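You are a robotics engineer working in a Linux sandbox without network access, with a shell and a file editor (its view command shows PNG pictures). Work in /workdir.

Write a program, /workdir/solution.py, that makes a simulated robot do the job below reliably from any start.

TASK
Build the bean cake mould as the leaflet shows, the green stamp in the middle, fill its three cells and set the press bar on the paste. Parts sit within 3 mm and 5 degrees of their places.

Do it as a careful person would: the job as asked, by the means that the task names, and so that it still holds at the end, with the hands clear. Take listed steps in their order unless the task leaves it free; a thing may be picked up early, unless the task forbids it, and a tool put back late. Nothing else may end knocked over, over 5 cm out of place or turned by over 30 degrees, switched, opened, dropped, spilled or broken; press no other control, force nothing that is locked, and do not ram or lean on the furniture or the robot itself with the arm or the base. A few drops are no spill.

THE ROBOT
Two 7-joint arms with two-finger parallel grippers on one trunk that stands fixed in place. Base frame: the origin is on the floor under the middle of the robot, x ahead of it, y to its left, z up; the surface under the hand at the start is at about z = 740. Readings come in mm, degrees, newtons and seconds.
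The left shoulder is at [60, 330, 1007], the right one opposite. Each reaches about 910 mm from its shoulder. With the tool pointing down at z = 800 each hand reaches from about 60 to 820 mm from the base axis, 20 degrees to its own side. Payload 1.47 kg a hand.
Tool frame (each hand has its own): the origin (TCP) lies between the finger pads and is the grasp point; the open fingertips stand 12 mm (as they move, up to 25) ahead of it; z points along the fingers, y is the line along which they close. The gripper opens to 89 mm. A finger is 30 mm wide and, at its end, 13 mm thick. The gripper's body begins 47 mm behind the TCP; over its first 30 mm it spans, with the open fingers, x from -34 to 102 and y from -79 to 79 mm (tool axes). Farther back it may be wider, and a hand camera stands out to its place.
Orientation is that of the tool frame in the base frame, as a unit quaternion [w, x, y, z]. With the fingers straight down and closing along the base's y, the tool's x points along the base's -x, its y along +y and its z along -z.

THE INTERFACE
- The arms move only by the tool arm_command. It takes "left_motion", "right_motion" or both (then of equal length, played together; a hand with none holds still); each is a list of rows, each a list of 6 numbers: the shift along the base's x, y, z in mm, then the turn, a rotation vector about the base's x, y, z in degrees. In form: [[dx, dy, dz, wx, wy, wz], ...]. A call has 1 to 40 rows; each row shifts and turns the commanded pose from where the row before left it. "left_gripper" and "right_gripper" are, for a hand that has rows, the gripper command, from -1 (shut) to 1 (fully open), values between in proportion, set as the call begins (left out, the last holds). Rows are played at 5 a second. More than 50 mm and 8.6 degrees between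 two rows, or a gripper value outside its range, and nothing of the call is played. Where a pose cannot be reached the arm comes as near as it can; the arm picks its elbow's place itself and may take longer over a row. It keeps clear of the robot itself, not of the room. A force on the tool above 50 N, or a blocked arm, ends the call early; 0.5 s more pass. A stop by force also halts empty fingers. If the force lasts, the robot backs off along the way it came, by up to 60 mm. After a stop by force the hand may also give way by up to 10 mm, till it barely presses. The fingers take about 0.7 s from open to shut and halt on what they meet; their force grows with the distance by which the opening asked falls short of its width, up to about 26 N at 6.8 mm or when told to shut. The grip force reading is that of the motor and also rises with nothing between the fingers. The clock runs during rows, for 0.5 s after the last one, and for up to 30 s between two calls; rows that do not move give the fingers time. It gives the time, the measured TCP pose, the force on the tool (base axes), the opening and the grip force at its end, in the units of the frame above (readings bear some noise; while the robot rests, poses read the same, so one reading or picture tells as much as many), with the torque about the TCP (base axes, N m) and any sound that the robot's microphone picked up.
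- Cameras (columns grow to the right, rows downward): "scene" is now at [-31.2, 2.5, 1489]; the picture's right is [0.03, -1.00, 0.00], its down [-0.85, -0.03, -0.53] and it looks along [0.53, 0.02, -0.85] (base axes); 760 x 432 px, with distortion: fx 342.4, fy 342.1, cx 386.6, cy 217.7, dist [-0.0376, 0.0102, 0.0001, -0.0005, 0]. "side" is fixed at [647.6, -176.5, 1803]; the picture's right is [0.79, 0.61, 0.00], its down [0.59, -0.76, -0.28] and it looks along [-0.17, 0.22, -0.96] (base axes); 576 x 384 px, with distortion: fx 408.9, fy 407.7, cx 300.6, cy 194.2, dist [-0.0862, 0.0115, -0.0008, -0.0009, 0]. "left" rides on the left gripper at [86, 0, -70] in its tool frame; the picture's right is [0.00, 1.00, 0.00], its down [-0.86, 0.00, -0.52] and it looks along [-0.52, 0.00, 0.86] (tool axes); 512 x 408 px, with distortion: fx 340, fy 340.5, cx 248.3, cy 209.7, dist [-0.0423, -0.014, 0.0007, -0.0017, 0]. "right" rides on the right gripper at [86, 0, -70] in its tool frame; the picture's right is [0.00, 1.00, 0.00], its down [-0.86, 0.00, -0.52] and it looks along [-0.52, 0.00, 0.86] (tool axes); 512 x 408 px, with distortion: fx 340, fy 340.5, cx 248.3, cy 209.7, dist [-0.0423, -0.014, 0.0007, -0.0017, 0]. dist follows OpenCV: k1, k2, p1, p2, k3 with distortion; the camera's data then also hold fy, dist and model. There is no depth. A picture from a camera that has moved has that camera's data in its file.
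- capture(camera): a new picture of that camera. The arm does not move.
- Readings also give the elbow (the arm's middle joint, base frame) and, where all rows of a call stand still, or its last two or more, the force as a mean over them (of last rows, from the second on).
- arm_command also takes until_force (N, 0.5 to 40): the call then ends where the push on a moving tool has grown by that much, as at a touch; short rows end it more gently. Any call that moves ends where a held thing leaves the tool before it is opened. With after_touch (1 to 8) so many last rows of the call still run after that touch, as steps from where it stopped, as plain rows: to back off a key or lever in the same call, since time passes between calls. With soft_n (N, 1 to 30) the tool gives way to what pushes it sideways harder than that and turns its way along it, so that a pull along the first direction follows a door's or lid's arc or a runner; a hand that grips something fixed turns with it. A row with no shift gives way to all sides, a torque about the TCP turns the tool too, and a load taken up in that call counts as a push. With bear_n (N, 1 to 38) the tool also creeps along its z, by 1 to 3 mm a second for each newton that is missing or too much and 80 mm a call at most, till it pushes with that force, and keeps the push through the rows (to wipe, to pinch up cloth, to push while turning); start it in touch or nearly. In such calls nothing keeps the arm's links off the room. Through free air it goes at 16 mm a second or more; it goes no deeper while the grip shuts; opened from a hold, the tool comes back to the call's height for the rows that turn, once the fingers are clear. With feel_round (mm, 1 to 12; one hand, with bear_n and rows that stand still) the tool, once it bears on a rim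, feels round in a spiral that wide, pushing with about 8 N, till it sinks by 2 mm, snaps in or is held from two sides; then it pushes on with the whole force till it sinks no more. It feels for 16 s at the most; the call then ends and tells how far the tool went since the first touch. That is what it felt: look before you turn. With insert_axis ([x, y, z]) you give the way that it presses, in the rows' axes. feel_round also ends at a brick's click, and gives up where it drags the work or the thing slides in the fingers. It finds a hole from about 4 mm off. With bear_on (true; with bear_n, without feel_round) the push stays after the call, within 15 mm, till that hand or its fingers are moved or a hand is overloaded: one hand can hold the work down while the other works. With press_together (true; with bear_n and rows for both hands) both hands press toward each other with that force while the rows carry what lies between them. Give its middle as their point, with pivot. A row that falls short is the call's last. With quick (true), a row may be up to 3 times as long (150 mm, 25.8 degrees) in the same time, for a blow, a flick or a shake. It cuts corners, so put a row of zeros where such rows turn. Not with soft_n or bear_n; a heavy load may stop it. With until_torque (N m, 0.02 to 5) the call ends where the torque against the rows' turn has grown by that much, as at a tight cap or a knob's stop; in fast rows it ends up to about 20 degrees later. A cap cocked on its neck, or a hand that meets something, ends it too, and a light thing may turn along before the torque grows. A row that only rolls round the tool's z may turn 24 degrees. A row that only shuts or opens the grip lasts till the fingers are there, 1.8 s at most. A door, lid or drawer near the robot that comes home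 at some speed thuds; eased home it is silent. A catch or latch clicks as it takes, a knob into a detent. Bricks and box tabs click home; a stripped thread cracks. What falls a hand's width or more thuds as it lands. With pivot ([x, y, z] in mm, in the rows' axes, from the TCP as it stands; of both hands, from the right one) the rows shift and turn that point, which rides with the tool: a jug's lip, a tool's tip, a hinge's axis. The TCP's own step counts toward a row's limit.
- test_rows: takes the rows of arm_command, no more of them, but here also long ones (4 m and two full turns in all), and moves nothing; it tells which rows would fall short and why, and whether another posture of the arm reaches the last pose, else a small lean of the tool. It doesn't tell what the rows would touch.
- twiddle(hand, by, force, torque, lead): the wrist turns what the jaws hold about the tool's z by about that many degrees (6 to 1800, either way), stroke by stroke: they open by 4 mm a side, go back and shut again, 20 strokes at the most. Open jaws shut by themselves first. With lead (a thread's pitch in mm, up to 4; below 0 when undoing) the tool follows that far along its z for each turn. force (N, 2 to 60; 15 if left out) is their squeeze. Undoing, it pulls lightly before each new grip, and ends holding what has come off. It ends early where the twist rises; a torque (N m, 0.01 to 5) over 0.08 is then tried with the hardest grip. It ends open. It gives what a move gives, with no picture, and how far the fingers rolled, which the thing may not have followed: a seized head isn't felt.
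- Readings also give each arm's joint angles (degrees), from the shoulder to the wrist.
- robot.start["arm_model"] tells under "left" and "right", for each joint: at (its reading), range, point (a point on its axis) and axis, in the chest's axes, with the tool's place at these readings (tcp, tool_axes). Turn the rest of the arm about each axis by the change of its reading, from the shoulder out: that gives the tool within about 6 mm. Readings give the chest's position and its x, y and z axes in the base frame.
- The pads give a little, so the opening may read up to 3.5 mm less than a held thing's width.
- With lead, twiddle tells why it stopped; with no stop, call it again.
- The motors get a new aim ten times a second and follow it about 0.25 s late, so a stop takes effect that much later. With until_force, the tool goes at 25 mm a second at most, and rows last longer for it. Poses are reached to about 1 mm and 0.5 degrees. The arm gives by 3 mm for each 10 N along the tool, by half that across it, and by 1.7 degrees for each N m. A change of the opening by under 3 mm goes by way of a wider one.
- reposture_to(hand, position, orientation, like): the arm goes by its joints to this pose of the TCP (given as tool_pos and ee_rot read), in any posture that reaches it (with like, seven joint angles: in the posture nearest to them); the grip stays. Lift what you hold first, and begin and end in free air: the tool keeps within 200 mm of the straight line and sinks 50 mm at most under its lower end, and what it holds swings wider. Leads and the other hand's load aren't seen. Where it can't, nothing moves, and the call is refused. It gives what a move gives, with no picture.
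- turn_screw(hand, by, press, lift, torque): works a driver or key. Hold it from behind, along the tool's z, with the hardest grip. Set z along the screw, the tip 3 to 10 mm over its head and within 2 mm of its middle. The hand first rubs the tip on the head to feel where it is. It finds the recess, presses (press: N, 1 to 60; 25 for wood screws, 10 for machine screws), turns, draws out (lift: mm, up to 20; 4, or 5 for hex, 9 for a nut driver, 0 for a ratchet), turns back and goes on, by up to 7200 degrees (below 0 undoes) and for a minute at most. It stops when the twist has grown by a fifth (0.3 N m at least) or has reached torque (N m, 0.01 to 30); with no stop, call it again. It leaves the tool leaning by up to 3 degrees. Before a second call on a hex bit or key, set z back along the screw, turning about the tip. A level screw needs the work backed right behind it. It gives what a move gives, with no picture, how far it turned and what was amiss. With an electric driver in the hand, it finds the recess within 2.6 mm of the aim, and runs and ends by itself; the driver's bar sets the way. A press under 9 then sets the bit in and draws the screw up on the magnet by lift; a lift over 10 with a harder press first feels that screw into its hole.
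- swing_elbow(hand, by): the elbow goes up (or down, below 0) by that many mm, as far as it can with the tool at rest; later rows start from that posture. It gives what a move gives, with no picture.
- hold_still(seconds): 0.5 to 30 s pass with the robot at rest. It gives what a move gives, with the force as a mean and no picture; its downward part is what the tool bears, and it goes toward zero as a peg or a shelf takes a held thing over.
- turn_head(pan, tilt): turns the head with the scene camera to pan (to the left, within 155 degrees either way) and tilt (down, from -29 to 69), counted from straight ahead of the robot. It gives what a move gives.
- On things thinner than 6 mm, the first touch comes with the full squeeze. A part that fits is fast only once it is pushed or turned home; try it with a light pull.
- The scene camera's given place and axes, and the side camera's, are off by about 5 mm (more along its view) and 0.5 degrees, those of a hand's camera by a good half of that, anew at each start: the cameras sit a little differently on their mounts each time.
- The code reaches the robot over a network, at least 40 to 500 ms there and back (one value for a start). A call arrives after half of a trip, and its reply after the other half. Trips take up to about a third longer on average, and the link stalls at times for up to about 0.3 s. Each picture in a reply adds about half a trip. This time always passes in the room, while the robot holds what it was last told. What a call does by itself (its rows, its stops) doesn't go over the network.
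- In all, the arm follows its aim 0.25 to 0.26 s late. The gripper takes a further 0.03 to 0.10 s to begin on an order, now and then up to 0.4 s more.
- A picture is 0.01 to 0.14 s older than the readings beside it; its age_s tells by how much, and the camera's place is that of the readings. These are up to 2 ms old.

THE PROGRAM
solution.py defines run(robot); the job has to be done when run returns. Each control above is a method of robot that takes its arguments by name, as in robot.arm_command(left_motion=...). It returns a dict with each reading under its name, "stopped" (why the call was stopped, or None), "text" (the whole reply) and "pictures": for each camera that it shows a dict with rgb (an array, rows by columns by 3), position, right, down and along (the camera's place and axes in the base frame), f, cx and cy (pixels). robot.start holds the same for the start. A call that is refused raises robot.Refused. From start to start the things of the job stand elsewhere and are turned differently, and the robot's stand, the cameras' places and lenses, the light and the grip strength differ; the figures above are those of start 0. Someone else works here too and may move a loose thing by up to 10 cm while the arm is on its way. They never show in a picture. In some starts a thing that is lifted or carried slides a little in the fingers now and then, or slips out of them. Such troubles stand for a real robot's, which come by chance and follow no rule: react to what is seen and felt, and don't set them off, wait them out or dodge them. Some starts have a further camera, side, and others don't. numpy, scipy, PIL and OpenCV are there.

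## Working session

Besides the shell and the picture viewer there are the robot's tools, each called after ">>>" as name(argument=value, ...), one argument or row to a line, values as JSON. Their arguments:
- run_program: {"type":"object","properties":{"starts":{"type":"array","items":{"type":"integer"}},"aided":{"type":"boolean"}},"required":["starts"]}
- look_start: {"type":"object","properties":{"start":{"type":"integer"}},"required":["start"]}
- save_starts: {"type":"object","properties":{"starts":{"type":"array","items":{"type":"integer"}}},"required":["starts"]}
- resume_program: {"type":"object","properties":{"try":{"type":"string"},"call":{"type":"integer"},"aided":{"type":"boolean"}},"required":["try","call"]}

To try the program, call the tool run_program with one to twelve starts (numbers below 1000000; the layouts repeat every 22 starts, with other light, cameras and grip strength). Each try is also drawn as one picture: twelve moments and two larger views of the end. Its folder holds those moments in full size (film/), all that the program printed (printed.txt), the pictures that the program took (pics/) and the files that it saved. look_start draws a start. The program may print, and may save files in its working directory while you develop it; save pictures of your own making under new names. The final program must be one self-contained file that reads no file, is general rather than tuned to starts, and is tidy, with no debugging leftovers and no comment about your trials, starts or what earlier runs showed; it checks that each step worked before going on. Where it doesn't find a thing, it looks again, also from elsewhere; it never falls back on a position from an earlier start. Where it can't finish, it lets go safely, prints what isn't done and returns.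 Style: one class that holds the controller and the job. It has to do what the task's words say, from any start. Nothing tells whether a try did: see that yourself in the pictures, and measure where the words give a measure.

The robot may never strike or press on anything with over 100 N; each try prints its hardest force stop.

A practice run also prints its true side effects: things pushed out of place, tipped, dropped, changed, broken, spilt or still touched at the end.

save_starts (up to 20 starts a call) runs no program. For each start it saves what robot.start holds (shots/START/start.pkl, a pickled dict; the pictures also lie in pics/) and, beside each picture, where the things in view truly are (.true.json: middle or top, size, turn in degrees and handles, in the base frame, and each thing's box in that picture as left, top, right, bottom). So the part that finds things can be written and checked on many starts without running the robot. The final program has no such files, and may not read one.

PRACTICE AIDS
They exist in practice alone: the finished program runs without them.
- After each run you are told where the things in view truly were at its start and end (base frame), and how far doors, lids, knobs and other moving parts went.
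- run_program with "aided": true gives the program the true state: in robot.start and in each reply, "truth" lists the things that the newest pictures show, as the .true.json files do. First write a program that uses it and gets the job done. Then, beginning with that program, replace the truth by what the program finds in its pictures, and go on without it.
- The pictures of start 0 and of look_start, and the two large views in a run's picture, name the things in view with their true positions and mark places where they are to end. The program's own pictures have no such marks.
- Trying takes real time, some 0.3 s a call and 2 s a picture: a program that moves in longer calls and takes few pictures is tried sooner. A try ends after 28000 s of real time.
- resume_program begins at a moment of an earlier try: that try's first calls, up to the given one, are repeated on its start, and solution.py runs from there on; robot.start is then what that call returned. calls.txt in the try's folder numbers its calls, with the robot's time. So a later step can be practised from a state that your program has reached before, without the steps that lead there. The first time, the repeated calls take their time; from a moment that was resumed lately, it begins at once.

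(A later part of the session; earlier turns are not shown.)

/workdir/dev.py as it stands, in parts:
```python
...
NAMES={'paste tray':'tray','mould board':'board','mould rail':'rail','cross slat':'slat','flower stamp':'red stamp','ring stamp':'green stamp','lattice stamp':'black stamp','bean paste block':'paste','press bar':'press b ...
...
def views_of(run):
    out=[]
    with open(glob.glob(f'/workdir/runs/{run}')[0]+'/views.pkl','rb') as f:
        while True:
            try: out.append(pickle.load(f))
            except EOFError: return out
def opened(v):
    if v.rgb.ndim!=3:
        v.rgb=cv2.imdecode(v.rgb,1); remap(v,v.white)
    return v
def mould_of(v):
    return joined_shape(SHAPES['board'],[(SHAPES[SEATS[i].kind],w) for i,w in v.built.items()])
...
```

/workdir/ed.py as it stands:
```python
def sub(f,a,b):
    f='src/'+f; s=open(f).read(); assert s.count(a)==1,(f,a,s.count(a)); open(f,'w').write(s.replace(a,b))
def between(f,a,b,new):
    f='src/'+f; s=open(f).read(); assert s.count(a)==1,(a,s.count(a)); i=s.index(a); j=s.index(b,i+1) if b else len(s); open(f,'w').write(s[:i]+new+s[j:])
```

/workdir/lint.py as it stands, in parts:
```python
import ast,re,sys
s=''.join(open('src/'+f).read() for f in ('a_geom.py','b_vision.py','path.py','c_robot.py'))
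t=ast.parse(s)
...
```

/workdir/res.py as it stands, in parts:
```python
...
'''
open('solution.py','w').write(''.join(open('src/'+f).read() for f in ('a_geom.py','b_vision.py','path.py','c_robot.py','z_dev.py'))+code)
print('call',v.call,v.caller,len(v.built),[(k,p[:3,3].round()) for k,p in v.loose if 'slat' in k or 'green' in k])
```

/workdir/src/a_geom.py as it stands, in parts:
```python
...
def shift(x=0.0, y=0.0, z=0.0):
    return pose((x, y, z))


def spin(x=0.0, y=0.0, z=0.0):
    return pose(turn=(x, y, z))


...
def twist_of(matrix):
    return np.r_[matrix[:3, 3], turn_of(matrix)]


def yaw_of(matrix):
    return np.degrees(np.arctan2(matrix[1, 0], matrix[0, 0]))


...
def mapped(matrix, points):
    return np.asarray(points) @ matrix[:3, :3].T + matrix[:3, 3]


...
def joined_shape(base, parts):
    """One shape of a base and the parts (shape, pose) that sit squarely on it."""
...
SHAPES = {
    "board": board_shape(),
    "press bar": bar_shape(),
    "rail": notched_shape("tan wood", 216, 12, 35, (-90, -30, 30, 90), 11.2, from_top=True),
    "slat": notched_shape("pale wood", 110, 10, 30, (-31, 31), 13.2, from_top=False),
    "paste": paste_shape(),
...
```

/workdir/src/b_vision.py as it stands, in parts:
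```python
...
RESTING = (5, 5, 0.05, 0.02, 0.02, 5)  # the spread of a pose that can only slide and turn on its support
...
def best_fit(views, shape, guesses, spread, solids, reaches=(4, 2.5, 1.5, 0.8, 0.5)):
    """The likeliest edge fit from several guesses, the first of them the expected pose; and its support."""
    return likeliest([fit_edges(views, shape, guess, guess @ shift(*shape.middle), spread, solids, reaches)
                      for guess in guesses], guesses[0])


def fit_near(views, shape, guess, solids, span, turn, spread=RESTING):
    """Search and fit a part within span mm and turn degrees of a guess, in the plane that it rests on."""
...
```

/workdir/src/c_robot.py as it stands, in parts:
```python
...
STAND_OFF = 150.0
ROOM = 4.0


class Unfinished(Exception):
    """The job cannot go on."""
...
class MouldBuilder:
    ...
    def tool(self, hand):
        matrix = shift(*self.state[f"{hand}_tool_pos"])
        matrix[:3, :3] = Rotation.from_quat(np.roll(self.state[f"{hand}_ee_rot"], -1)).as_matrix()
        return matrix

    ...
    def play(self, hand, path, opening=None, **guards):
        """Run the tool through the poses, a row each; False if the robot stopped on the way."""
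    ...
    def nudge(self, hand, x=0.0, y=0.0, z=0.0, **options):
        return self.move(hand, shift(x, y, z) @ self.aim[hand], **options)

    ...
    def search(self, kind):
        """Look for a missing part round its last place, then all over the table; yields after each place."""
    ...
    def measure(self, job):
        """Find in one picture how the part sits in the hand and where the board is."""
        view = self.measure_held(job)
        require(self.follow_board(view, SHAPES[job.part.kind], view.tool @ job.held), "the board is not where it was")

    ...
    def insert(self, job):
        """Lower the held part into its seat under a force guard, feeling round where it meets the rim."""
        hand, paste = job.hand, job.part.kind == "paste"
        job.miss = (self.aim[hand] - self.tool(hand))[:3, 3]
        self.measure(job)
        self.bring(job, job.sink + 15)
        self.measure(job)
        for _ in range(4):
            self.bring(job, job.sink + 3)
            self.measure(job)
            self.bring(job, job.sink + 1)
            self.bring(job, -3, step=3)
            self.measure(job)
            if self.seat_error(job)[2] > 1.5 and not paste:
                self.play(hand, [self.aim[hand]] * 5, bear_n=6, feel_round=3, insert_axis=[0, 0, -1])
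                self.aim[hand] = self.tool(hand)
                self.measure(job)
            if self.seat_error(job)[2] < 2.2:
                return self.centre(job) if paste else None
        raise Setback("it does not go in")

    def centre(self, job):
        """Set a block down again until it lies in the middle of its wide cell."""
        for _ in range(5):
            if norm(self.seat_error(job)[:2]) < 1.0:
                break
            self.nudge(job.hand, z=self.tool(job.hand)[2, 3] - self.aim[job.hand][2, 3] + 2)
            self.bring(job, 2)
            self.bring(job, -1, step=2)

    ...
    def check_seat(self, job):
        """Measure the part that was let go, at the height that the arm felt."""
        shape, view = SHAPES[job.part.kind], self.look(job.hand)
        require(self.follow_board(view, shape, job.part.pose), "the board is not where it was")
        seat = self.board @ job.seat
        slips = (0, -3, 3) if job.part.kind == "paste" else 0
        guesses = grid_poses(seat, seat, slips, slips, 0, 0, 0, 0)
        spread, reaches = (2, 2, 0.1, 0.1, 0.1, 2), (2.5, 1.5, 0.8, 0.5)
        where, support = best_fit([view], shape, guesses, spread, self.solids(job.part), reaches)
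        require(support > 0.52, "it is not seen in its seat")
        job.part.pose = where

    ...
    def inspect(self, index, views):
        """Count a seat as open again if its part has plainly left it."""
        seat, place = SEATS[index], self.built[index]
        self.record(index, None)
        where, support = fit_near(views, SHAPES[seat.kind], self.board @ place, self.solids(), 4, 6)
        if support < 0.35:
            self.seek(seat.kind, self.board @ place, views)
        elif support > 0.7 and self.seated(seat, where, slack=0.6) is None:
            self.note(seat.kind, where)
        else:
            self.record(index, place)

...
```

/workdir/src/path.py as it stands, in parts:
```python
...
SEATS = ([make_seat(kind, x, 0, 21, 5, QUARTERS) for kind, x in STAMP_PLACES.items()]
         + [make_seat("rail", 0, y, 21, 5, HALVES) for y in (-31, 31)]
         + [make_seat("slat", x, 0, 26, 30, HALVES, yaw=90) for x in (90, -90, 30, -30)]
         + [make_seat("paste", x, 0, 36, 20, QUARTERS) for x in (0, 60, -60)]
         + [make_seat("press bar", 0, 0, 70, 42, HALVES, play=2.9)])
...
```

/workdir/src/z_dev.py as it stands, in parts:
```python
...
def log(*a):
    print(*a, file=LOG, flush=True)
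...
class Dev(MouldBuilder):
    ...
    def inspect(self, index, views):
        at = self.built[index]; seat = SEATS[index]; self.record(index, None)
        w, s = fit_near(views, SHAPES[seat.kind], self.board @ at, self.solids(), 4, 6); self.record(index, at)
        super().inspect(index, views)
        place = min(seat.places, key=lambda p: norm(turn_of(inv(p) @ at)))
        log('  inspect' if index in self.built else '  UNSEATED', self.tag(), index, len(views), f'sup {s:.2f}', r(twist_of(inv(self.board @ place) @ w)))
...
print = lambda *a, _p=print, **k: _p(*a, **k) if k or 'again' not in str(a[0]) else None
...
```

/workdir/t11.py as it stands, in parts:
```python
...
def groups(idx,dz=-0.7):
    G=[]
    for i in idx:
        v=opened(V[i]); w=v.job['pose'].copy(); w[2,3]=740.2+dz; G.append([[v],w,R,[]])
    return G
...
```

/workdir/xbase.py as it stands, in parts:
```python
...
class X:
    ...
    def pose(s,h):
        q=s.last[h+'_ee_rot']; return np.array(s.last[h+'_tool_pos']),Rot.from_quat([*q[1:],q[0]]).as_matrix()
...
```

```bash
cd /workdir; python3 sm.py '026*' | cut -c1-700 | grep -v '^$'; cat > err.py <<'E'
# err.py RUNGLOB : seat errors at the end, from the truth of the last picture
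from dev import *
import os
def errors(T):
    b=[t for t in T if 'board' in t['name']][0]; B=pose((*b['centre'][:2],740),(0,0,b['yaw']+180)); out=[]
    for s in SEATS:
        c=[t for t in T if NAMES.get(t['name'])==s.kind]; at=(B@s.places[0])
        if not c: out.append((s.kind,np.nan,np.nan,np.nan)); continue
        t=min(c,key=lambda t:norm(np.array(t['centre'][:2])-at[:2,3])); per=360/len(s.places)
        z={'stamp':769,'rail':778,'slat':781,'paste':793,'bar':835}[s.kind.split()[-1]]
        out.append((s.kind,norm(np.array(t['centre'][:2])-at[:2,3]),t['centre'][2]-z,(t['yaw']-yaw_of(at)+per/2)%per-per/2))
    return out
if __name__=='__main__':
  for d in sorted(glob.glob('runs/'+sys.argv[1])):
    E=errors(views_of(os.path.basename(d))[-1].truth); w=max(E,key=lambda e:np.nan_to_num(e[1]))
    print(d[5:],w[0],round(w[1],1),'z',np.nanmax([abs(e[2]) for e in E]),'yaw',np.nanmax([abs(e[3]) for e in E]).round(1),'unseen',[e[0] for e in E if np.isnan(e[1])])
E
python3 err.py '026*'
```

```text
026_start57 g r b r r s s s s p p p p 
026_start58 g r blackRv30: sup0.47@v39 ok; r railLv51: SLIDE(v55 -1,4,-2) ok; s s s s pasteRv97: <not lifted v100 last 529 -420 60 board -347 -45> [v103 531 -419 21 t0] p p p p 
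026_start59 g r blackRv33: <not carried over v36 last 513 -32 132 board -132 18> [v39 498 -130 8 t0] b r r s s s s pasteRv108: SLIDE(v113 -2,6,2) ok; p p p 
026_start60 g redRv24: <no longer there v26 last 649 -440 -0 board -351 -141> [v29 673 -508 8 t0] r b r r s s s slatLv96/l30/c22: SLIDE(v101 -2,3,0) ok; pasteRv108: SLIDE(v113 1,0,-2) ok; pasteRv117: SLIDE(v122 0,2,1) <NOT SEATED #385 v126 -2.0 0.1 0.1 -0.0 0.0 -0.6> p p p 
026_start61 g r b r r s s s slatLv88/l10: <not seen in its seat v97 last 570 -103 27 board -30 1> [v100 570 -103 41 t4] ok; p p p p 
026_start62 g r b r r slatLv60/l24: <not carried over v63 last 517 388 62 board 356 -11> [v66 535 457 5 t90] s s s <RESCUE handover 10s> slatLv92/l90: HANDED ok; p pasteRv115: SLIDE(v119 -0,4,2) ok; pasteRv123/l8: SLIDE(v128 1,5,-1) ok; p 
026_start63 g r b r r s s s s p p p pressRv128/l10/c6: SLIDE(v135 -2,0,3) ok; 
026_start64 g r b r r s s s s p p p pressRv124/c6: <no longer there v125 last 718 -39 -0 board -8 -152> [v128 715 -94 25 t0] pressRv128: SLIDE(v136 -1,0,3) ok; 
026_start65 g r b r r s s s s pasteRv100: <not lifted v104 last 610 -565 60 board -445 -191> [v107 619 -569 17 t0] pasteRv107: SLIDE(v111 1,5,-1) ok; p p p 
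026_start66 g r b r r s s s s p p p p 
026_start67 g redRv22: <not lifted v26 last 467 -420 62 board -446 73> [v29 444 -411 8 t0] r b r railLv59: <not lifted v62 last 476 353 61 board 326 45> [v65 463 356 6 t90] <RESCUE handover 9s> railLv65/l90: HANDED ok; s slatLv88/l24: SLIDE(v92 -0,5,-4) ok; s s p p pasteRv131/l8: <not lifted v134 last 775 -380 60 board -415 -234> [v137 780 -370 17 t0] p p 
026_start68 g r b r r s s s s p p p p 
026_start57 paste 1.8 z 0.0 yaw 0.0 unseen []
026_start58 rail 1.4 z 0.0 yaw 0.0 unseen []
026_start59 paste 1.7 z 0.0 yaw 0.0 unseen []
026_start60 paste 1.4 z 0.0 yaw 1.0 unseen []
026_start61 rail 1.4 z 0.0 yaw 0.0 unseen []
026_start62 paste 1.4 z 0.0 yaw 1.0 unseen []
026_start63 paste 2.0 z 0.0 yaw 1.0 unseen []
026_start64 paste 2.2 z 0.0 yaw 0.0 unseen []
026_start65 rail 1.5 z 0.0 yaw 1.0 unseen []
026_start66 green stamp 1.0 z 0.0 yaw 1.0 unseen []
026_start67 black stamp 1.5 z 0.0 yaw 1.0 unseen []
026_start68 paste 2.2 z 0.0 yaw 1.0 unseen []
```

```bash
cd /workdir && python3 - <<'E'
from dev import *
import os
for d in sorted(glob.glob('runs/026*')):
    V=views_of(os.path.basename(d))
    print(d[-2:],[(t['name'].split()[-1],t['tilt']) for t in V[-1].truth if t.get('tilt',0)>0],end='; ')
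V=views_of('026_start61')
print()
for i in range(90,112): print(i,V[i].caller,[(t['centre'],t['tilt']) for t in V[i].truth if 'slat' in t['name'] and abs(t['centre'][1]+103)<15 and abs(t['centre'][0]-570)<15],end=';')
E
echo; grep -n -A22 "TAKE slat left #.* v88" runs/026_start61/log.txt | cut -c1-200
```

```text
57 []; 58 []; 59 []; 60 []; 61 [('slat', 3)]; 62 []; 63 []; 64 []; 65 [('slat', 4)]; 66 []; 67 []; 68 []; 
90 take [];91 take [];92 measure [([573.0, -102.0, 830.0], 0)];93 measure [([570.0, -103.0, 825.0], 0)];94 measure [([570.0, -102.0, 814.0], 1)];95 measure [([571.0, -103.0, 781.0], 0)];96 measure [([570.0, -102.0, 781.0], 0)];97 check_seat [([570.0, -103.0, 781.0], 4)];98 look_from [([570.0, -103.0, 781.0], 4)];99 look_from [([570.0, -103.0, 781.0], 4)];100 look_from [([570.0, -103.0, 781.0], 4)];101 look_from [([570.0, -103.0, 781.0], 4)];102 look_from [([570.0, -103.0, 781.0], 4)];103 look_from [([570.0, -103.0, 781.0], 4)];104 take [([570.0, -103.0, 781.0], 4)];105 take [([570.0, -103.0, 781.0], 4)];106 take [([570.0, -103.0, 781.0], 4)];107 measure [([570.0, -103.0, 781.0], 4)];108 measure [([570.0, -103.0, 781.0], 4)];109 measure [([570.0, -103.0, 781.0], 4)];110 measure [([570.0, -103.0, 781.0], 4)];111 check_seat [([570.0, -103.0, 781.0], 4)];
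91:TAKE slat left #272 v88 t=494 at 782 202 740 167 cost 8.9 tilt 10 cant 0 cam -13 tool tilt 10
92-  refind True -0.2 -0.2 -0.0 0.0 sup 0.97
93-  refind True 0.4 0.0 -0.0 -0.1 sup 1.00
94-  refind True -0.4 0.5 -0.0 0.0 sup 0.98
95-  took True #281 v91 open 9.8 held 0.0 0.0 -0.2 0.0 -0.0 0.0
96-  meas #285 v92 off -2.1 -1.1 49.5 -0.2 -0.2 -0.0 | held 0.4 0.1 -0.1 0.0 -0.3 -0.1 sup 0.98x2 | board -0.0 0.5 -0.3 -0.0 0.85 | land 1.0 -1.1 1.2 0.1 F -0 0 -0
97-  meas #287 v93 off 0.6 -0.1 44.3 -0.3 -0.2 -0.0 | held 0.5 0.1 -0.4 0.0 -0.3 -0.1 sup 0.98x2 | board 0.2 -0.0 0.2 0.0 0.77 | land 0.6 -1.0 1.0 0.0 F -0 -0 -0
98-  meas #289 v94 off 0.2 -0.6 32.8 0.0 0.2 -0.0 | held 0.4 0.1 -0.2 0.0 -0.3 -0.1 sup 0.98x2 | board -0.3 0.2 -0.1 0.0 0.81 | land 0.3 -1.0 0.1 -0.0 F -0 1 -1
99-  meas #292 v95 off 0.4 -0.1 1.1 0.0 -0.8 -0.1 | held 0.7 0.1 -1.0 0.0 -0.9 -0.2 sup 0.97x2 | board 0.1 0.1 -0.1 -0.0 0.76 | land 0.2 -0.3 0.6 0.1 F -0 0 2
100-  meas #294 v96 off -0.1 -0.1 0.8 0.1 -0.5 -0.7 | held 0.6 0.2 -1.2 0.1 -0.4 -0.4 sup 0.94x2 | board 0.5 1.0 0.5 -0.3 0.63 | land -0.2 -0.8 0.2 -0.0 F 6 -4 4
101-  SETBACK it is not seen in its seat #297 v97 last 570 -103 27 board -30 1
102-  recheck True -0.3 -0.1 -0.2 0.5 sup 0.78
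103-  FOUND #311 v100 570 -103 42 yaw 180 tilt 0 true 570 -103 41 yaw 0 tilt 4
104-  SEATED #311 v100 0.7 -0.5 sup 0.24
105-  inspect #320 v103 5 3 sup 0.86 0.1 0.1 0.0 -0.0 0.0 -0.1
106-  inspect #320 v103 6 3 sup 0.95 -0.2 0.1 -0.1 -0.0 0.0 0.0
107-  inspect #320 v103 7 3 sup 0.89 -0.0 -0.0 -0.0 -0.0 -0.0 -0.1
108-  inspect #320 v103 8 3 sup 0.80 0.4 -0.5 -0.0 0.0 -0.0 0.0
109-TAKE paste right #320 v103 t=590 at 670 -303 743 42 cost 6.7 tilt 0 cant 0 cam 132 tool tilt 0
110-  refind True 0.3 0.5 0.8 -0.1 sup 1.00
111-  refind True -0.1 -0.0 0.2 0.1 sup 1.00
112-  refind True 0.2 0.1 -0.1 -0.1 sup 1.00
113-  took True #328 v106 open 41.8 held -0.4 0.0 0.3 0.0 0.0 0.0
```

```bash
cd /workdir && python3 - <<'E'
from dev import *
import os,re
n=0
for d in sorted(glob.glob('runs/01[4589]*')+glob.glob('runs/02[016]*')):
    if not os.path.exists(d+'/views.pkl'): continue
    V=views_of(os.path.basename(d)); last={}
    if not V[-1].truth: continue
    n+=1
    for i,v in enumerate(V):
        if v.board is None: continue
        for t in v.truth or []:
            p=mapped(inv(v.board),t['centre'])
            if t['name'] in('cross slat','mould rail') and abs(p[0])<100 and abs(p[1])<40 and p[2]<43 and (v.caller!='measure' or v.job['kind'] not in t['name']):
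                k=t['name'][6:],int(round(p[0]/30)),int(round(p[1]/30)); 
                if not last.get(k) or last[k][-1][1]!=t['tilt']: last.setdefault(k,[]).append((i,t['tilt']))
    o={k:x for k,x in last.items() if max(a for _,a in x)>1}
    if o:
        print(d[5:],o)
        L=open(d+'/log.txt').read()
        for k,x in o.items():
            m=re.search(r'meas #\d+ v%d off (.*?) \|.* F (.*)'%(x[0][0]-1),L); print('   ',m and m.groups())
print(n)
E
grep -h -B1 "SEATED" runs/026*/log.txt | grep meas | awk '{f=sqrt($(NF-2)^2+$(NF-1)^2); h[int(f/2)*2]++} END{for(k in h) print k,h[k]}' | sort -n | tr '\n' ';'
```

```text
014_start22 {('slat', -1, 0): [(97, 4), (107, 0)]}
    ('2.4 -1.6 91.1 -0.1 -1.1 -0.0', '0 -0 -1')
015_start26 {('rail', 0, -1): [(48, 0), (64, 2), (65, 0)]}
    ('0.5 0.7 -0.6 -1.0 0.1 0.0', '-0 -1 2')
018_start37 {('slat', -1, 0): [(91, 0), (116, 2), (124, 0)]}
    ('0.5 -0.7 0.6 -0.0 -0.1 0.2', '1 1 1')
021_start54 {('slat', 3, 0): [(76, 3), (85, 0)]}
    ('0.1 -0.3 -1.4 0.1 0.4 -1.2', '2 2 6')
026_start57 {('slat', 1, 0): [(89, 3), (98, 0)]}
    ('0.6 0.2 0.0 0.4 0.3 -0.8', '-4 -1 7')
026_start59 {('rail', 0, 1): [(68, 0), (95, 1), (96, 2), (97, 0)]}
    ('-0.6 -0.2 -0.3 0.3 0.0 0.0', '-1 1 -0')
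026_start61 {('rail', 0, -1): [(51, 0), (70, 5), (71, 0), (96, 2), (97, 0)], ('rail', 0, 1): [(59, 0), (70, 2), (71, 0), (96, 1), (97, 0)], ('slat', -1, 0): [(97, 4), (139, 3)]}
    ('0.1 -0.4 -0.7 -0.0 -0.1 0.0', '0 -2 2')
    ('0.3 -0.1 -0.1 0.0 0.1 -0.1', '-1 -1 3')
    ('-0.1 -0.1 0.8 0.1 -0.5 -0.7', '6 -4 4')
026_start62 {('slat', 1, 0): [(92, 4), (104, 0)]}
    ('0.3 -0.4 0.0 -0.1 -0.8 -1.5', '-1 4 6')
026_start65 {('slat', -1, 0): [(97, 4)]}
    ('0.3 0.9 -0.9 -0.2 -0.2 -0.4', '1 2 4')
38
0 93;2 19;4 4;6 2;8 1;
```

```bash
cd /workdir && export OMP_NUM_THREADS=1 && cat > t34.py <<'E'
from dev import *
from multiprocessing import Pool
import os
def one(d):
    V=views_of(os.path.basename(d)); out=[]
    for i,v in enumerate(V[:-1]):
        if v.caller!='check_seat' or v.job['kind']!='slat' or not v.truth: continue
        board=V[i+1].board; seat=board@v.job['seat']; sh=SHAPES['slat']; opened(v)
        t=min((t for t in v.truth if 'slat' in t['name']),key=lambda t:norm(np.array(t['centre'])-mapped(seat,sh.middle)))
        solids=[(board,mould_of(v).boxes,0.5)]; o=[]
        for s,rolls in ((0.1,(0,)),(3,(0,)),(3,(0,-4,4))):
            G=[seat@shift(z=22)@spin(x=a)@shift(z=-22) for a in rolls]
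            w,sup=best_fit([v],sh,G,(2,2,0.1,s,0.1,2),solids,(2.5,1.5,0.8,0.5)); o+=[twist_of(inv(seat)@w)[3],sup]
        out.append((d[-2:],i,t['tilt'],np.array(o)))
    return out
with Pool(2) as P: R=sum(P.map(one,[d for d in sorted(glob.glob('runs/018*')+glob.glob('runs/02[16]*')) if os.path.exists(d+'/views.pkl')],1),[])
for r in R:
    if r[2]>0 or abs(r[3][[2,4]]).max()>1.2: print(*r)
A=np.array([r[3] for r in R if r[2]==0]); print(len(A),A.std(0),A.mean(0),A.min(0))
E
python3 t34.py
```

```text
38 66 0 [0.   0.99 1.32 0.9  0.08 1.  ]
39 89 0 [-0.01  0.9  -0.08  0.9  -1.24  0.92]
40 68 0 [-0.    0.99 -1.28  0.99 -1.28  0.99]
53 79 0 [0.   0.99 1.44 0.99 0.63 1.  ]
54 76 3 [0.   0.99 0.7  0.99 0.7  0.99]
57 89 3 [-0.03  0.75 -2.89  0.97 -2.86  0.97]
59 88 0 [ 0.    0.62  0.4   0.62 -2.76  0.76]
61 97 4 [0.04 0.41 1.87 0.81 1.86 0.83]
62 92 4 [-0.2   0.68 -4.    0.87 -4.    0.87]
65 80 0 [0.   0.99 1.42 0.99 0.73 1.  ]
65 97 4 [-0.15  0.73 -3.87  1.   -3.84  1.  ]
67 88 0 [ 0.    0.62  0.04  0.62 -4.13  0.72]
87 [0.02 0.09 0.5  0.07 0.71 0.05] [ 0.    0.95  0.06  0.96 -0.09  0.97] [-0.07  0.62 -1.28  0.62 -4.13  0.72]
```

```bash
cd /workdir && python3 - <<'E'
import glob,re,numpy as np
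for d in sorted(glob.glob('runs/02[16]*')):
    L=open(d+'/log.txt').read().split('\n'); M=[]
    for l in L:
        if l.startswith('TAKE'): k=l.split()[1]; M=[]
        elif l.startswith('  meas'): M.append(l)
        elif ('SEATED' in l or 'not seen in its seat' in l) and M:
            F=np.array(M[-1].split(' F ')[1].split(),float)
            if k!='paste' and (len(M)>4 or np.hypot(*F[:2])>2.9): print(d[-2:],k,len(M),M[-1].split()[2],'F',F,'off',[m.split('off ')[1].split('|')[0] for m in M[3:]])
            M=[]
E
```

```text
48 black 4 v37 F [-3. -1.  4.] off ['0.6 -0.4 -0.3 0.0 -0.5 -0.1 ']
48 press 5 v138 F [-4. -1.  9.] off ['0.0 -0.9 12.8 -0.4 0.3 -0.1 ', '0.2 -0.3 -0.9 0.8 0.3 -0.5 ']
53 red 5 v30 F [-1. -1.  1.] off ['0.6 -0.4 3.1 -0.1 0.4 -0.0 ', '0.2 0.4 -0.1 -0.1 -0.2 0.0 ']
53 black 5 v39 F [0. 0. 1.] off ['-0.9 -0.6 2.7 -0.3 0.1 0.1 ', '-0.4 0.1 -0.9 0.7 0.6 0.1 ']
54 green 5 v23 F [-1.  1.  1.] off ['0.4 -0.4 3.1 -0.0 0.1 0.2 ', '0.5 -0.6 -0.1 1.0 0.3 -0.4 ']
54 red 5 v33 F [-2.  4.  6.] off ['0.5 0.4 3.4 0.2 0.1 -0.3 ', '0.5 -1.1 -0.0 0.7 0.0 -0.5 ']
54 rail 5 v54 F [0. 1. 1.] off ['-1.2 -0.6 3.1 0.1 1.0 -0.0 ', '-0.3 -0.6 -0.5 1.0 -0.1 -0.0 ']
54 slat 5 v75 F [2. 2. 6.] off ['-0.6 -0.7 12.9 -0.0 -0.2 -0.1 ', '0.1 -0.3 -1.4 0.1 0.4 -1.2 ']
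55 red 5 v31 F [-5.  1.  6.] off ['0.3 -0.4 3.6 0.1 -0.1 -0.3 ', '0.3 -0.5 0.0 0.1 0.3 -0.1 ']
56 green 5 v23 F [0. 0. 1.] off ['1.1 -1.3 4.1 0.1 -0.2 0.2 ', '0.1 0.2 -0.0 -0.4 0.4 0.1 ']
56 black 5 v40 F [ 1.  0. -0.] off ['0.5 -0.1 2.9 -0.1 -0.1 -0.2 ', '-0.6 -0.9 -0.6 0.6 -0.5 -0.2 ']
56 slat 4 v79 F [-0. -3.  1.] off ['-0.6 0.9 -0.1 -0.1 0.8 0.2 ']
56 slat 5 v88 F [-7. -0.  7.] off ['-0.7 0.7 14.0 0.2 0.0 0.2 ', '-0.8 -0.4 0.6 0.1 0.3 -0.2 ']
56 press 5 v153 F [-0.  0.  0.] off ['0.7 -0.2 21.8 0.1 0.1 0.3 ', '-0.4 0.3 -0.7 -0.8 0.0 -0.1 ']
57 slat 5 v71 F [ 4. -0.  6.] off ['1.0 -0.1 2.1 0.1 0.6 0.2 ', '-0.1 -0.3 -0.5 -0.0 0.1 0.4 ']
57 slat 5 v88 F [-4. -1.  7.] off ['0.5 -0.6 12.3 -0.0 -0.4 0.3 ', '0.6 0.2 0.0 0.4 0.3 -0.8 ']
58 black 5 v39 F [ 0. -0. -0.] off ['0.2 -0.3 2.7 0.1 -0.2 0.1 ', '0.2 0.6 -0.5 -0.3 -0.1 0.1 ']
59 green 5 v22 F [-0. -0.  0.] off ['1.4 1.0 4.3 0.2 -0.2 -0.1 ', '-0.3 0.5 -0.0 -0.4 0.1 0.2 ']
59 red 5 v32 F [0. 1. 1.] off ['0.8 -0.7 3.9 0.1 0.2 -0.1 ', '-0.1 -0.2 -0.1 0.2 -0.6 0.6 ']
59 black 5 v47 F [ 1. -0. -1.] off ['-0.2 0.4 2.5 -0.2 0.0 0.2 ', '0.4 0.7 -0.1 -0.9 0.7 0.1 ']
59 slat 4 v79 F [ 0. -3.  1.] off ['0.3 -0.6 -1.1 0.0 -0.9 -0.3 ']
59 slat 5 v96 F [7. 3. 5.] off ['-0.9 -0.3 12.5 -0.1 0.0 0.3 ', '-0.7 -0.4 -0.1 0.2 0.3 0.2 ']
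60 green 5 v23 F [-1. -1.  2.] off ['0.2 -1.1 3.6 0.1 0.2 0.0 ', '-0.3 0.2 0.2 0.5 -0.6 0.0 ']
60 black 5 v46 F [1. 1. 0.] off ['-0.9 -0.5 2.4 0.3 0.2 -0.0 ', '-1.5 0.5 -0.9 -0.7 -0.5 0.1 ']
60 press 4 v153 F [ 2.  4. -2.] off ['-0.5 0.3 -0.6 0.2 0.2 0.1 ']
61 black 5 v39 F [-1.  6.  3.] off ['-0.5 -0.5 2.1 -0.2 0.1 -0.1 ', '-1.5 -0.4 -1.0 -0.4 -0.6 0.6 ']
61 slat 5 v70 F [ 8. -2.  4.] off ['-0.0 0.6 2.2 -0.1 -0.4 0.3 ', '-1.1 -0.3 0.3 -0.4 -0.2 -1.2 ']
61 slat 5 v96 F [ 6. -4.  4.] off ['0.4 -0.1 1.1 0.0 -0.8 -0.1 ', '-0.1 -0.1 0.8 0.1 -0.5 -0.7 ']
62 slat 5 v82 F [ 0. -0.  0.] off ['-0.6 -0.6 14.7 0.2 0.5 -0.3 ', '-0.4 -0.5 -0.2 0.2 0.0 0.9 ']
62 slat 5 v91 F [-1.  4.  6.] off ['-0.4 0.2 12.3 0.1 0.4 0.1 ', '0.3 -0.4 0.0 -0.1 -0.8 -1.5 ']
62 slat 5 v103 F [1. 0. 0.] off ['0.3 -0.8 12.2 0.2 -0.0 0.1 ', '-0.4 -0.7 -0.0 -0.3 -0.1 -0.6 ']
63 rail 5 v50 F [-0. -1.  0.] off ['-0.4 -0.3 2.8 0.0 -0.1 -0.1 ', '0.7 -0.2 -0.8 -0.5 -0.0 0.2 ']
63 slat 5 v71 F [ 0.  1. -1.] off ['0.6 -1.2 12.1 -0.0 0.6 -0.3 ', '-0.9 -0.9 -0.8 0.4 1.0 0.1 ']
63 slat 5 v97 F [-1. -2.  6.] off ['-0.6 -0.7 11.4 0.3 -0.2 -0.1 ', '0.1 -1.0 -0.8 -0.7 0.7 -1.0 ']
63 press 5 v136 F [ 0. -1. -2.] off ['-0.8 -1.0 17.1 0.2 -2.7 -0.3 ', '-1.9 0.3 -1.6 0.3 -0.8 -0.1 ']
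65 slat 5 v96 F [1. 2. 4.] off ['0.1 1.0 12.6 -0.2 -0.1 0.5 ', '0.3 0.9 -0.9 -0.2 -0.2 -0.4 ']
66 red 5 v34 F [-0. -0.  1.] off ['0.8 0.4 3.6 0.3 -0.0 -0.1 ', '0.1 0.2 0.1 -0.3 1.2 0.5 ']
66 black 5 v43 F [-0.  1.  0.] off ['0.6 -0.3 3.5 -0.1 0.1 -0.1 ', '-0.5 -0.3 -0.7 0.8 -0.4 -0.6 ']
66 rail 5 v65 F [ 2.  0. -0.] off ['-1.4 -2.1 4.7 -0.1 -0.0 0.1 ', '0.7 0.1 -0.3 -0.6 -0.1 -0.0 ']
66 slat 4 v77 F [-0. -3.  1.] off ['-0.2 0.5 -0.4 -0.5 0.2 0.0 ']
66 slat 5 v87 F [0. 0. 1.] off ['0.9 -0.5 13.0 0.4 0.1 0.1 ', '0.7 -0.6 -0.1 0.1 -0.3 -0.2 ']
66 slat 5 v96 F [ 0. -1.  5.] off ['-1.0 0.1 13.4 0.0 0.0 0.0 ', '-0.5 -0.8 0.4 0.3 -0.1 -0.7 ']
67 red 5 v37 F [ 0. -0.  0.] off ['-0.4 -0.3 3.7 0.1 0.3 0.1 ', '-0.0 -0.5 0.2 -0.4 -0.0 -0.1 ']
67 black 5 v46 F [-0. -0.  1.] off ['0.2 -0.8 3.3 -0.0 0.0 -0.3 ', '-1.0 0.1 -0.4 -0.0 -1.0 -0.3 ']
67 rail 5 v58 F [0. 1. 1.] off ['-1.6 -0.7 4.4 -0.1 0.2 0.2 ', '-0.5 1.2 1.6 -0.8 0.9 0.0 ']
68 green 5 v22 F [ 1. -0.  6.] off ['0.2 -0.7 3.0 -0.3 0.1 -0.0 ', '-0.0 0.1 0.1 -1.3 -0.0 1.2 ']
68 red 5 v31 F [-0. -0.  0.] off ['0.8 -0.8 3.9 -0.0 0.0 -0.0 ', '-0.4 -0.5 0.2 0.4 -0.3 -0.3 ']
68 black 5 v41 F [-1.  0.  1.] off ['-0.1 -0.6 2.8 -0.1 -0.2 0.0 ', '-0.3 -0.1 -0.7 0.3 -0.2 -0.2 ']
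68 rail 5 v53 F [1. 0. 2.] off ['-0.7 -0.4 3.2 0.2 0.5 0.0 ', '0.7 -0.5 -0.5 0.6 -0.1 0.0 ']
68 slat 5 v73 F [ 0. -0. -0.] off ['-0.0 -0.7 12.1 -0.1 0.8 -0.1 ', '-0.2 -0.1 -1.0 0.2 1.0 0.4 ']
68 slat 5 v82 F [ 1. -1.  0.] off ['0.3 -0.5 11.9 -0.1 -0.7 0.0 ', '-0.5 -0.8 -0.8 0.1 0.5 -0.1 ']
```

```bash
cd /workdir && python3 - <<'E'
from ed import *
sub('c_robot.py','''                self.play(hand, [self.aim[hand]] * 5, bear_n=6, feel_round=3, insert_axis=[0, 0, -1])
                self.aim[hand] = self.tool(hand)
                self.measure(job)
''','''                self.feel_in(hand)
                self.measure(job)
''')
sub('c_robot.py','''    def centre(self, job):''','''    def feel_in(self, hand):
        """Feel for the seat, then give way to the load that is left, so that nothing springs on letting go."""
        self.play(hand, [self.aim[hand]] * 5, bear_n=6, feel_round=3, insert_axis=[0, 0, -1])
        self.nudge(hand, *np.multiply(self.state[f"{hand}_wrist_force"], GIVE))
        self.aim[hand] = self.tool(hand)

    def centre(self, job):''')
sub('c_robot.py','''ROOM = 4.0
''','''ROOM = 4.0
GIVE = (0.2, 0.2, 0.3)  # mm that the arm yields for each newton
LEANING = {"slat": (0, 0, 0, 3, 0, 0)}  # further spread of a seated part: a slat can lean in its notches
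''')
sub('c_robot.py','''        spread, reaches = (2, 2, 0.1, 0.1, 0.1, 2), (2.5, 1.5, 0.8, 0.5)
        where, support = best_fit([view], shape, guesses, spread, self.solids(job.part), reaches)
''','''        spread = np.maximum((2, 2, 0.1, 0.1, 0.1, 2), LEANING.get(job.part.kind, 0))
        where, support = best_fit([view], shape, guesses, spread, self.solids(job.part), (2.5, 1.5, 0.8, 0.5))
''')
sub('c_robot.py','''        where, support = fit_near(views, SHAPES[seat.kind], self.board @ place, self.solids(), 4, 6)
''','''        spread = np.maximum(RESTING, LEANING.get(seat.kind, 0))
        where, support = fit_near(views, SHAPES[seat.kind], self.board @ place, self.solids(), 4, 6, spread)
''')
sub('z_dev.py','''self.solids(), 4, 6); self.record''','''self.solids(), 4, 6, np.maximum(RESTING, LEANING.get(seat.kind, 0))); self.record''')
E
export OMP_NUM_THREADS=1; cat > t35.py <<'E'
from dev import *
from multiprocessing import Pool
import os
def one(d):
    V=views_of(os.path.basename(d)); out=[]
    I=[i for i,v in enumerate(V) if v.caller=='look_from' and len(v.built)==9][:3]
    if len(I)<3 or not V[I[0]].truth: return []
    vs=[opened(V[i]) for i in I]; board=V[I[-1]+1].board; sh=SHAPES['slat']; built=vs[0].built
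    for k in range(5,9):
        m=joined_shape(SHAPES['board'],[(SHAPES[SEATS[i].kind],w) for i,w in built.items() if i!=k]); seat=board@built[k]
        t=min((t for t in vs[0].truth if 'slat' in t['name']),key=lambda t:norm(np.array(t['centre'])-mapped(seat,sh.middle)))
        w,s=fit_near(vs,sh,seat,[(board,m.boxes,0.5)],4,6,np.maximum(RESTING,(0,0,0,3,0,0)))
        out.append((d[-2:],k,t['tilt'],np.r_[twist_of(inv(seat)@w),s]))
    return out
with Pool(2) as P: R=sum(P.map(one,[d for d in sorted(glob.glob('runs/018*')+glob.glob('runs/02[16]*')) if os.path.exists(d+'/views.pkl')],1),[])
for r in R:
    if r[2]>0 or abs(r[3][3])>1.2: print(*r)
A=np.array([r[3] for r in R if r[2]==0]); print(len(A),A.std(0),A.mean(0),A.min(0))
E
python3 t35.py
```

```text
55 5 0 [-0.01 -0.84  0.06 -1.23  0.    0.27  0.86]
56 5 0 [ 0.32 -1.14  0.02 -1.88 -0.01  0.01  0.93]
57 6 0 [ 0.41  0.27 -0.    1.23  0.   -0.44  0.92]
61 5 0 [ 0.33 -1.21  0.03 -2.08  0.    0.84  0.94]
61 8 4 [-0.33  2.    0.03  4.03 -0.01  0.03  0.94]
65 8 4 [-0.28 -2.07  0.02 -3.9   0.   -0.02  0.87]
66 [0.32 0.43 0.06 0.48 0.01 0.21 0.04] [ 0.05 -0.02 -0.02  0.    0.   -0.02  0.91] [-1.2  -1.21 -0.17 -2.08 -0.01 -0.68  0.83]
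```

```bash
cd /workdir && ls && wc -l src/*.py && cat mk.sh && ls -d runs/* tries/* 2>/dev/null | tail -5
```

```text
__pycache__
brief.txt
calib8.npy
calib_all.pkl
carry.pkl
chk.py
col.py
col2.py
dev.py
e.py
ed.py
err.py
fb.py
ff.py
ff2.py
fp.py
fs.py
fs2.py
lg.sh
lint.py
load.py
mk.sh
mkcases.py
mkheld.py
mksurv.py
mont.py
o1.txt
o2.txt
off.py
overview.txt
pics
plot.py
res.py
runs
shots
show.py
sm.py
solution.py
src
src_bak1
src_bak2
src_bak3
src_bak4
src_bak5
start0
surv.pkl
t1.py
t10.py
t11.py
t12.py
t13.py
t14.py
t15.py
t16.py
t17.py
t18.py
t19.py
t2.py
t20.py
t21.py
t22.py
t23.py
t24.py
t25.py
t26.py
t27.py
t28.py
t29.py
t3.py
t30.py
t31.py
t32.py
t33.py
t34.py
t35.py
t4.py
t5.py
t6.py
t7.py
t8.py
t9.py
tf.py
tf2.py
tf3.py
th.py
th_out.pkl
ts.py
tv.py
v1.py
x1.py
x2.py
xbase.py
  280 src/a_geom.py
  448 src/b_vision.py
  814 src/c_robot.py
  117 src/path.py
  168 src/z_dev.py
 1827 total
cat src/a_geom.py src/b_vision.py src/path.py src/c_robot.py src/z_dev.py > solution.py
[ -n "$1" ] && echo "$1" >> solution.py
python3 -m py_compile solution.py
runs/026_start64
runs/026_start65
runs/026_start66
runs/026_start67
runs/026_start68
```

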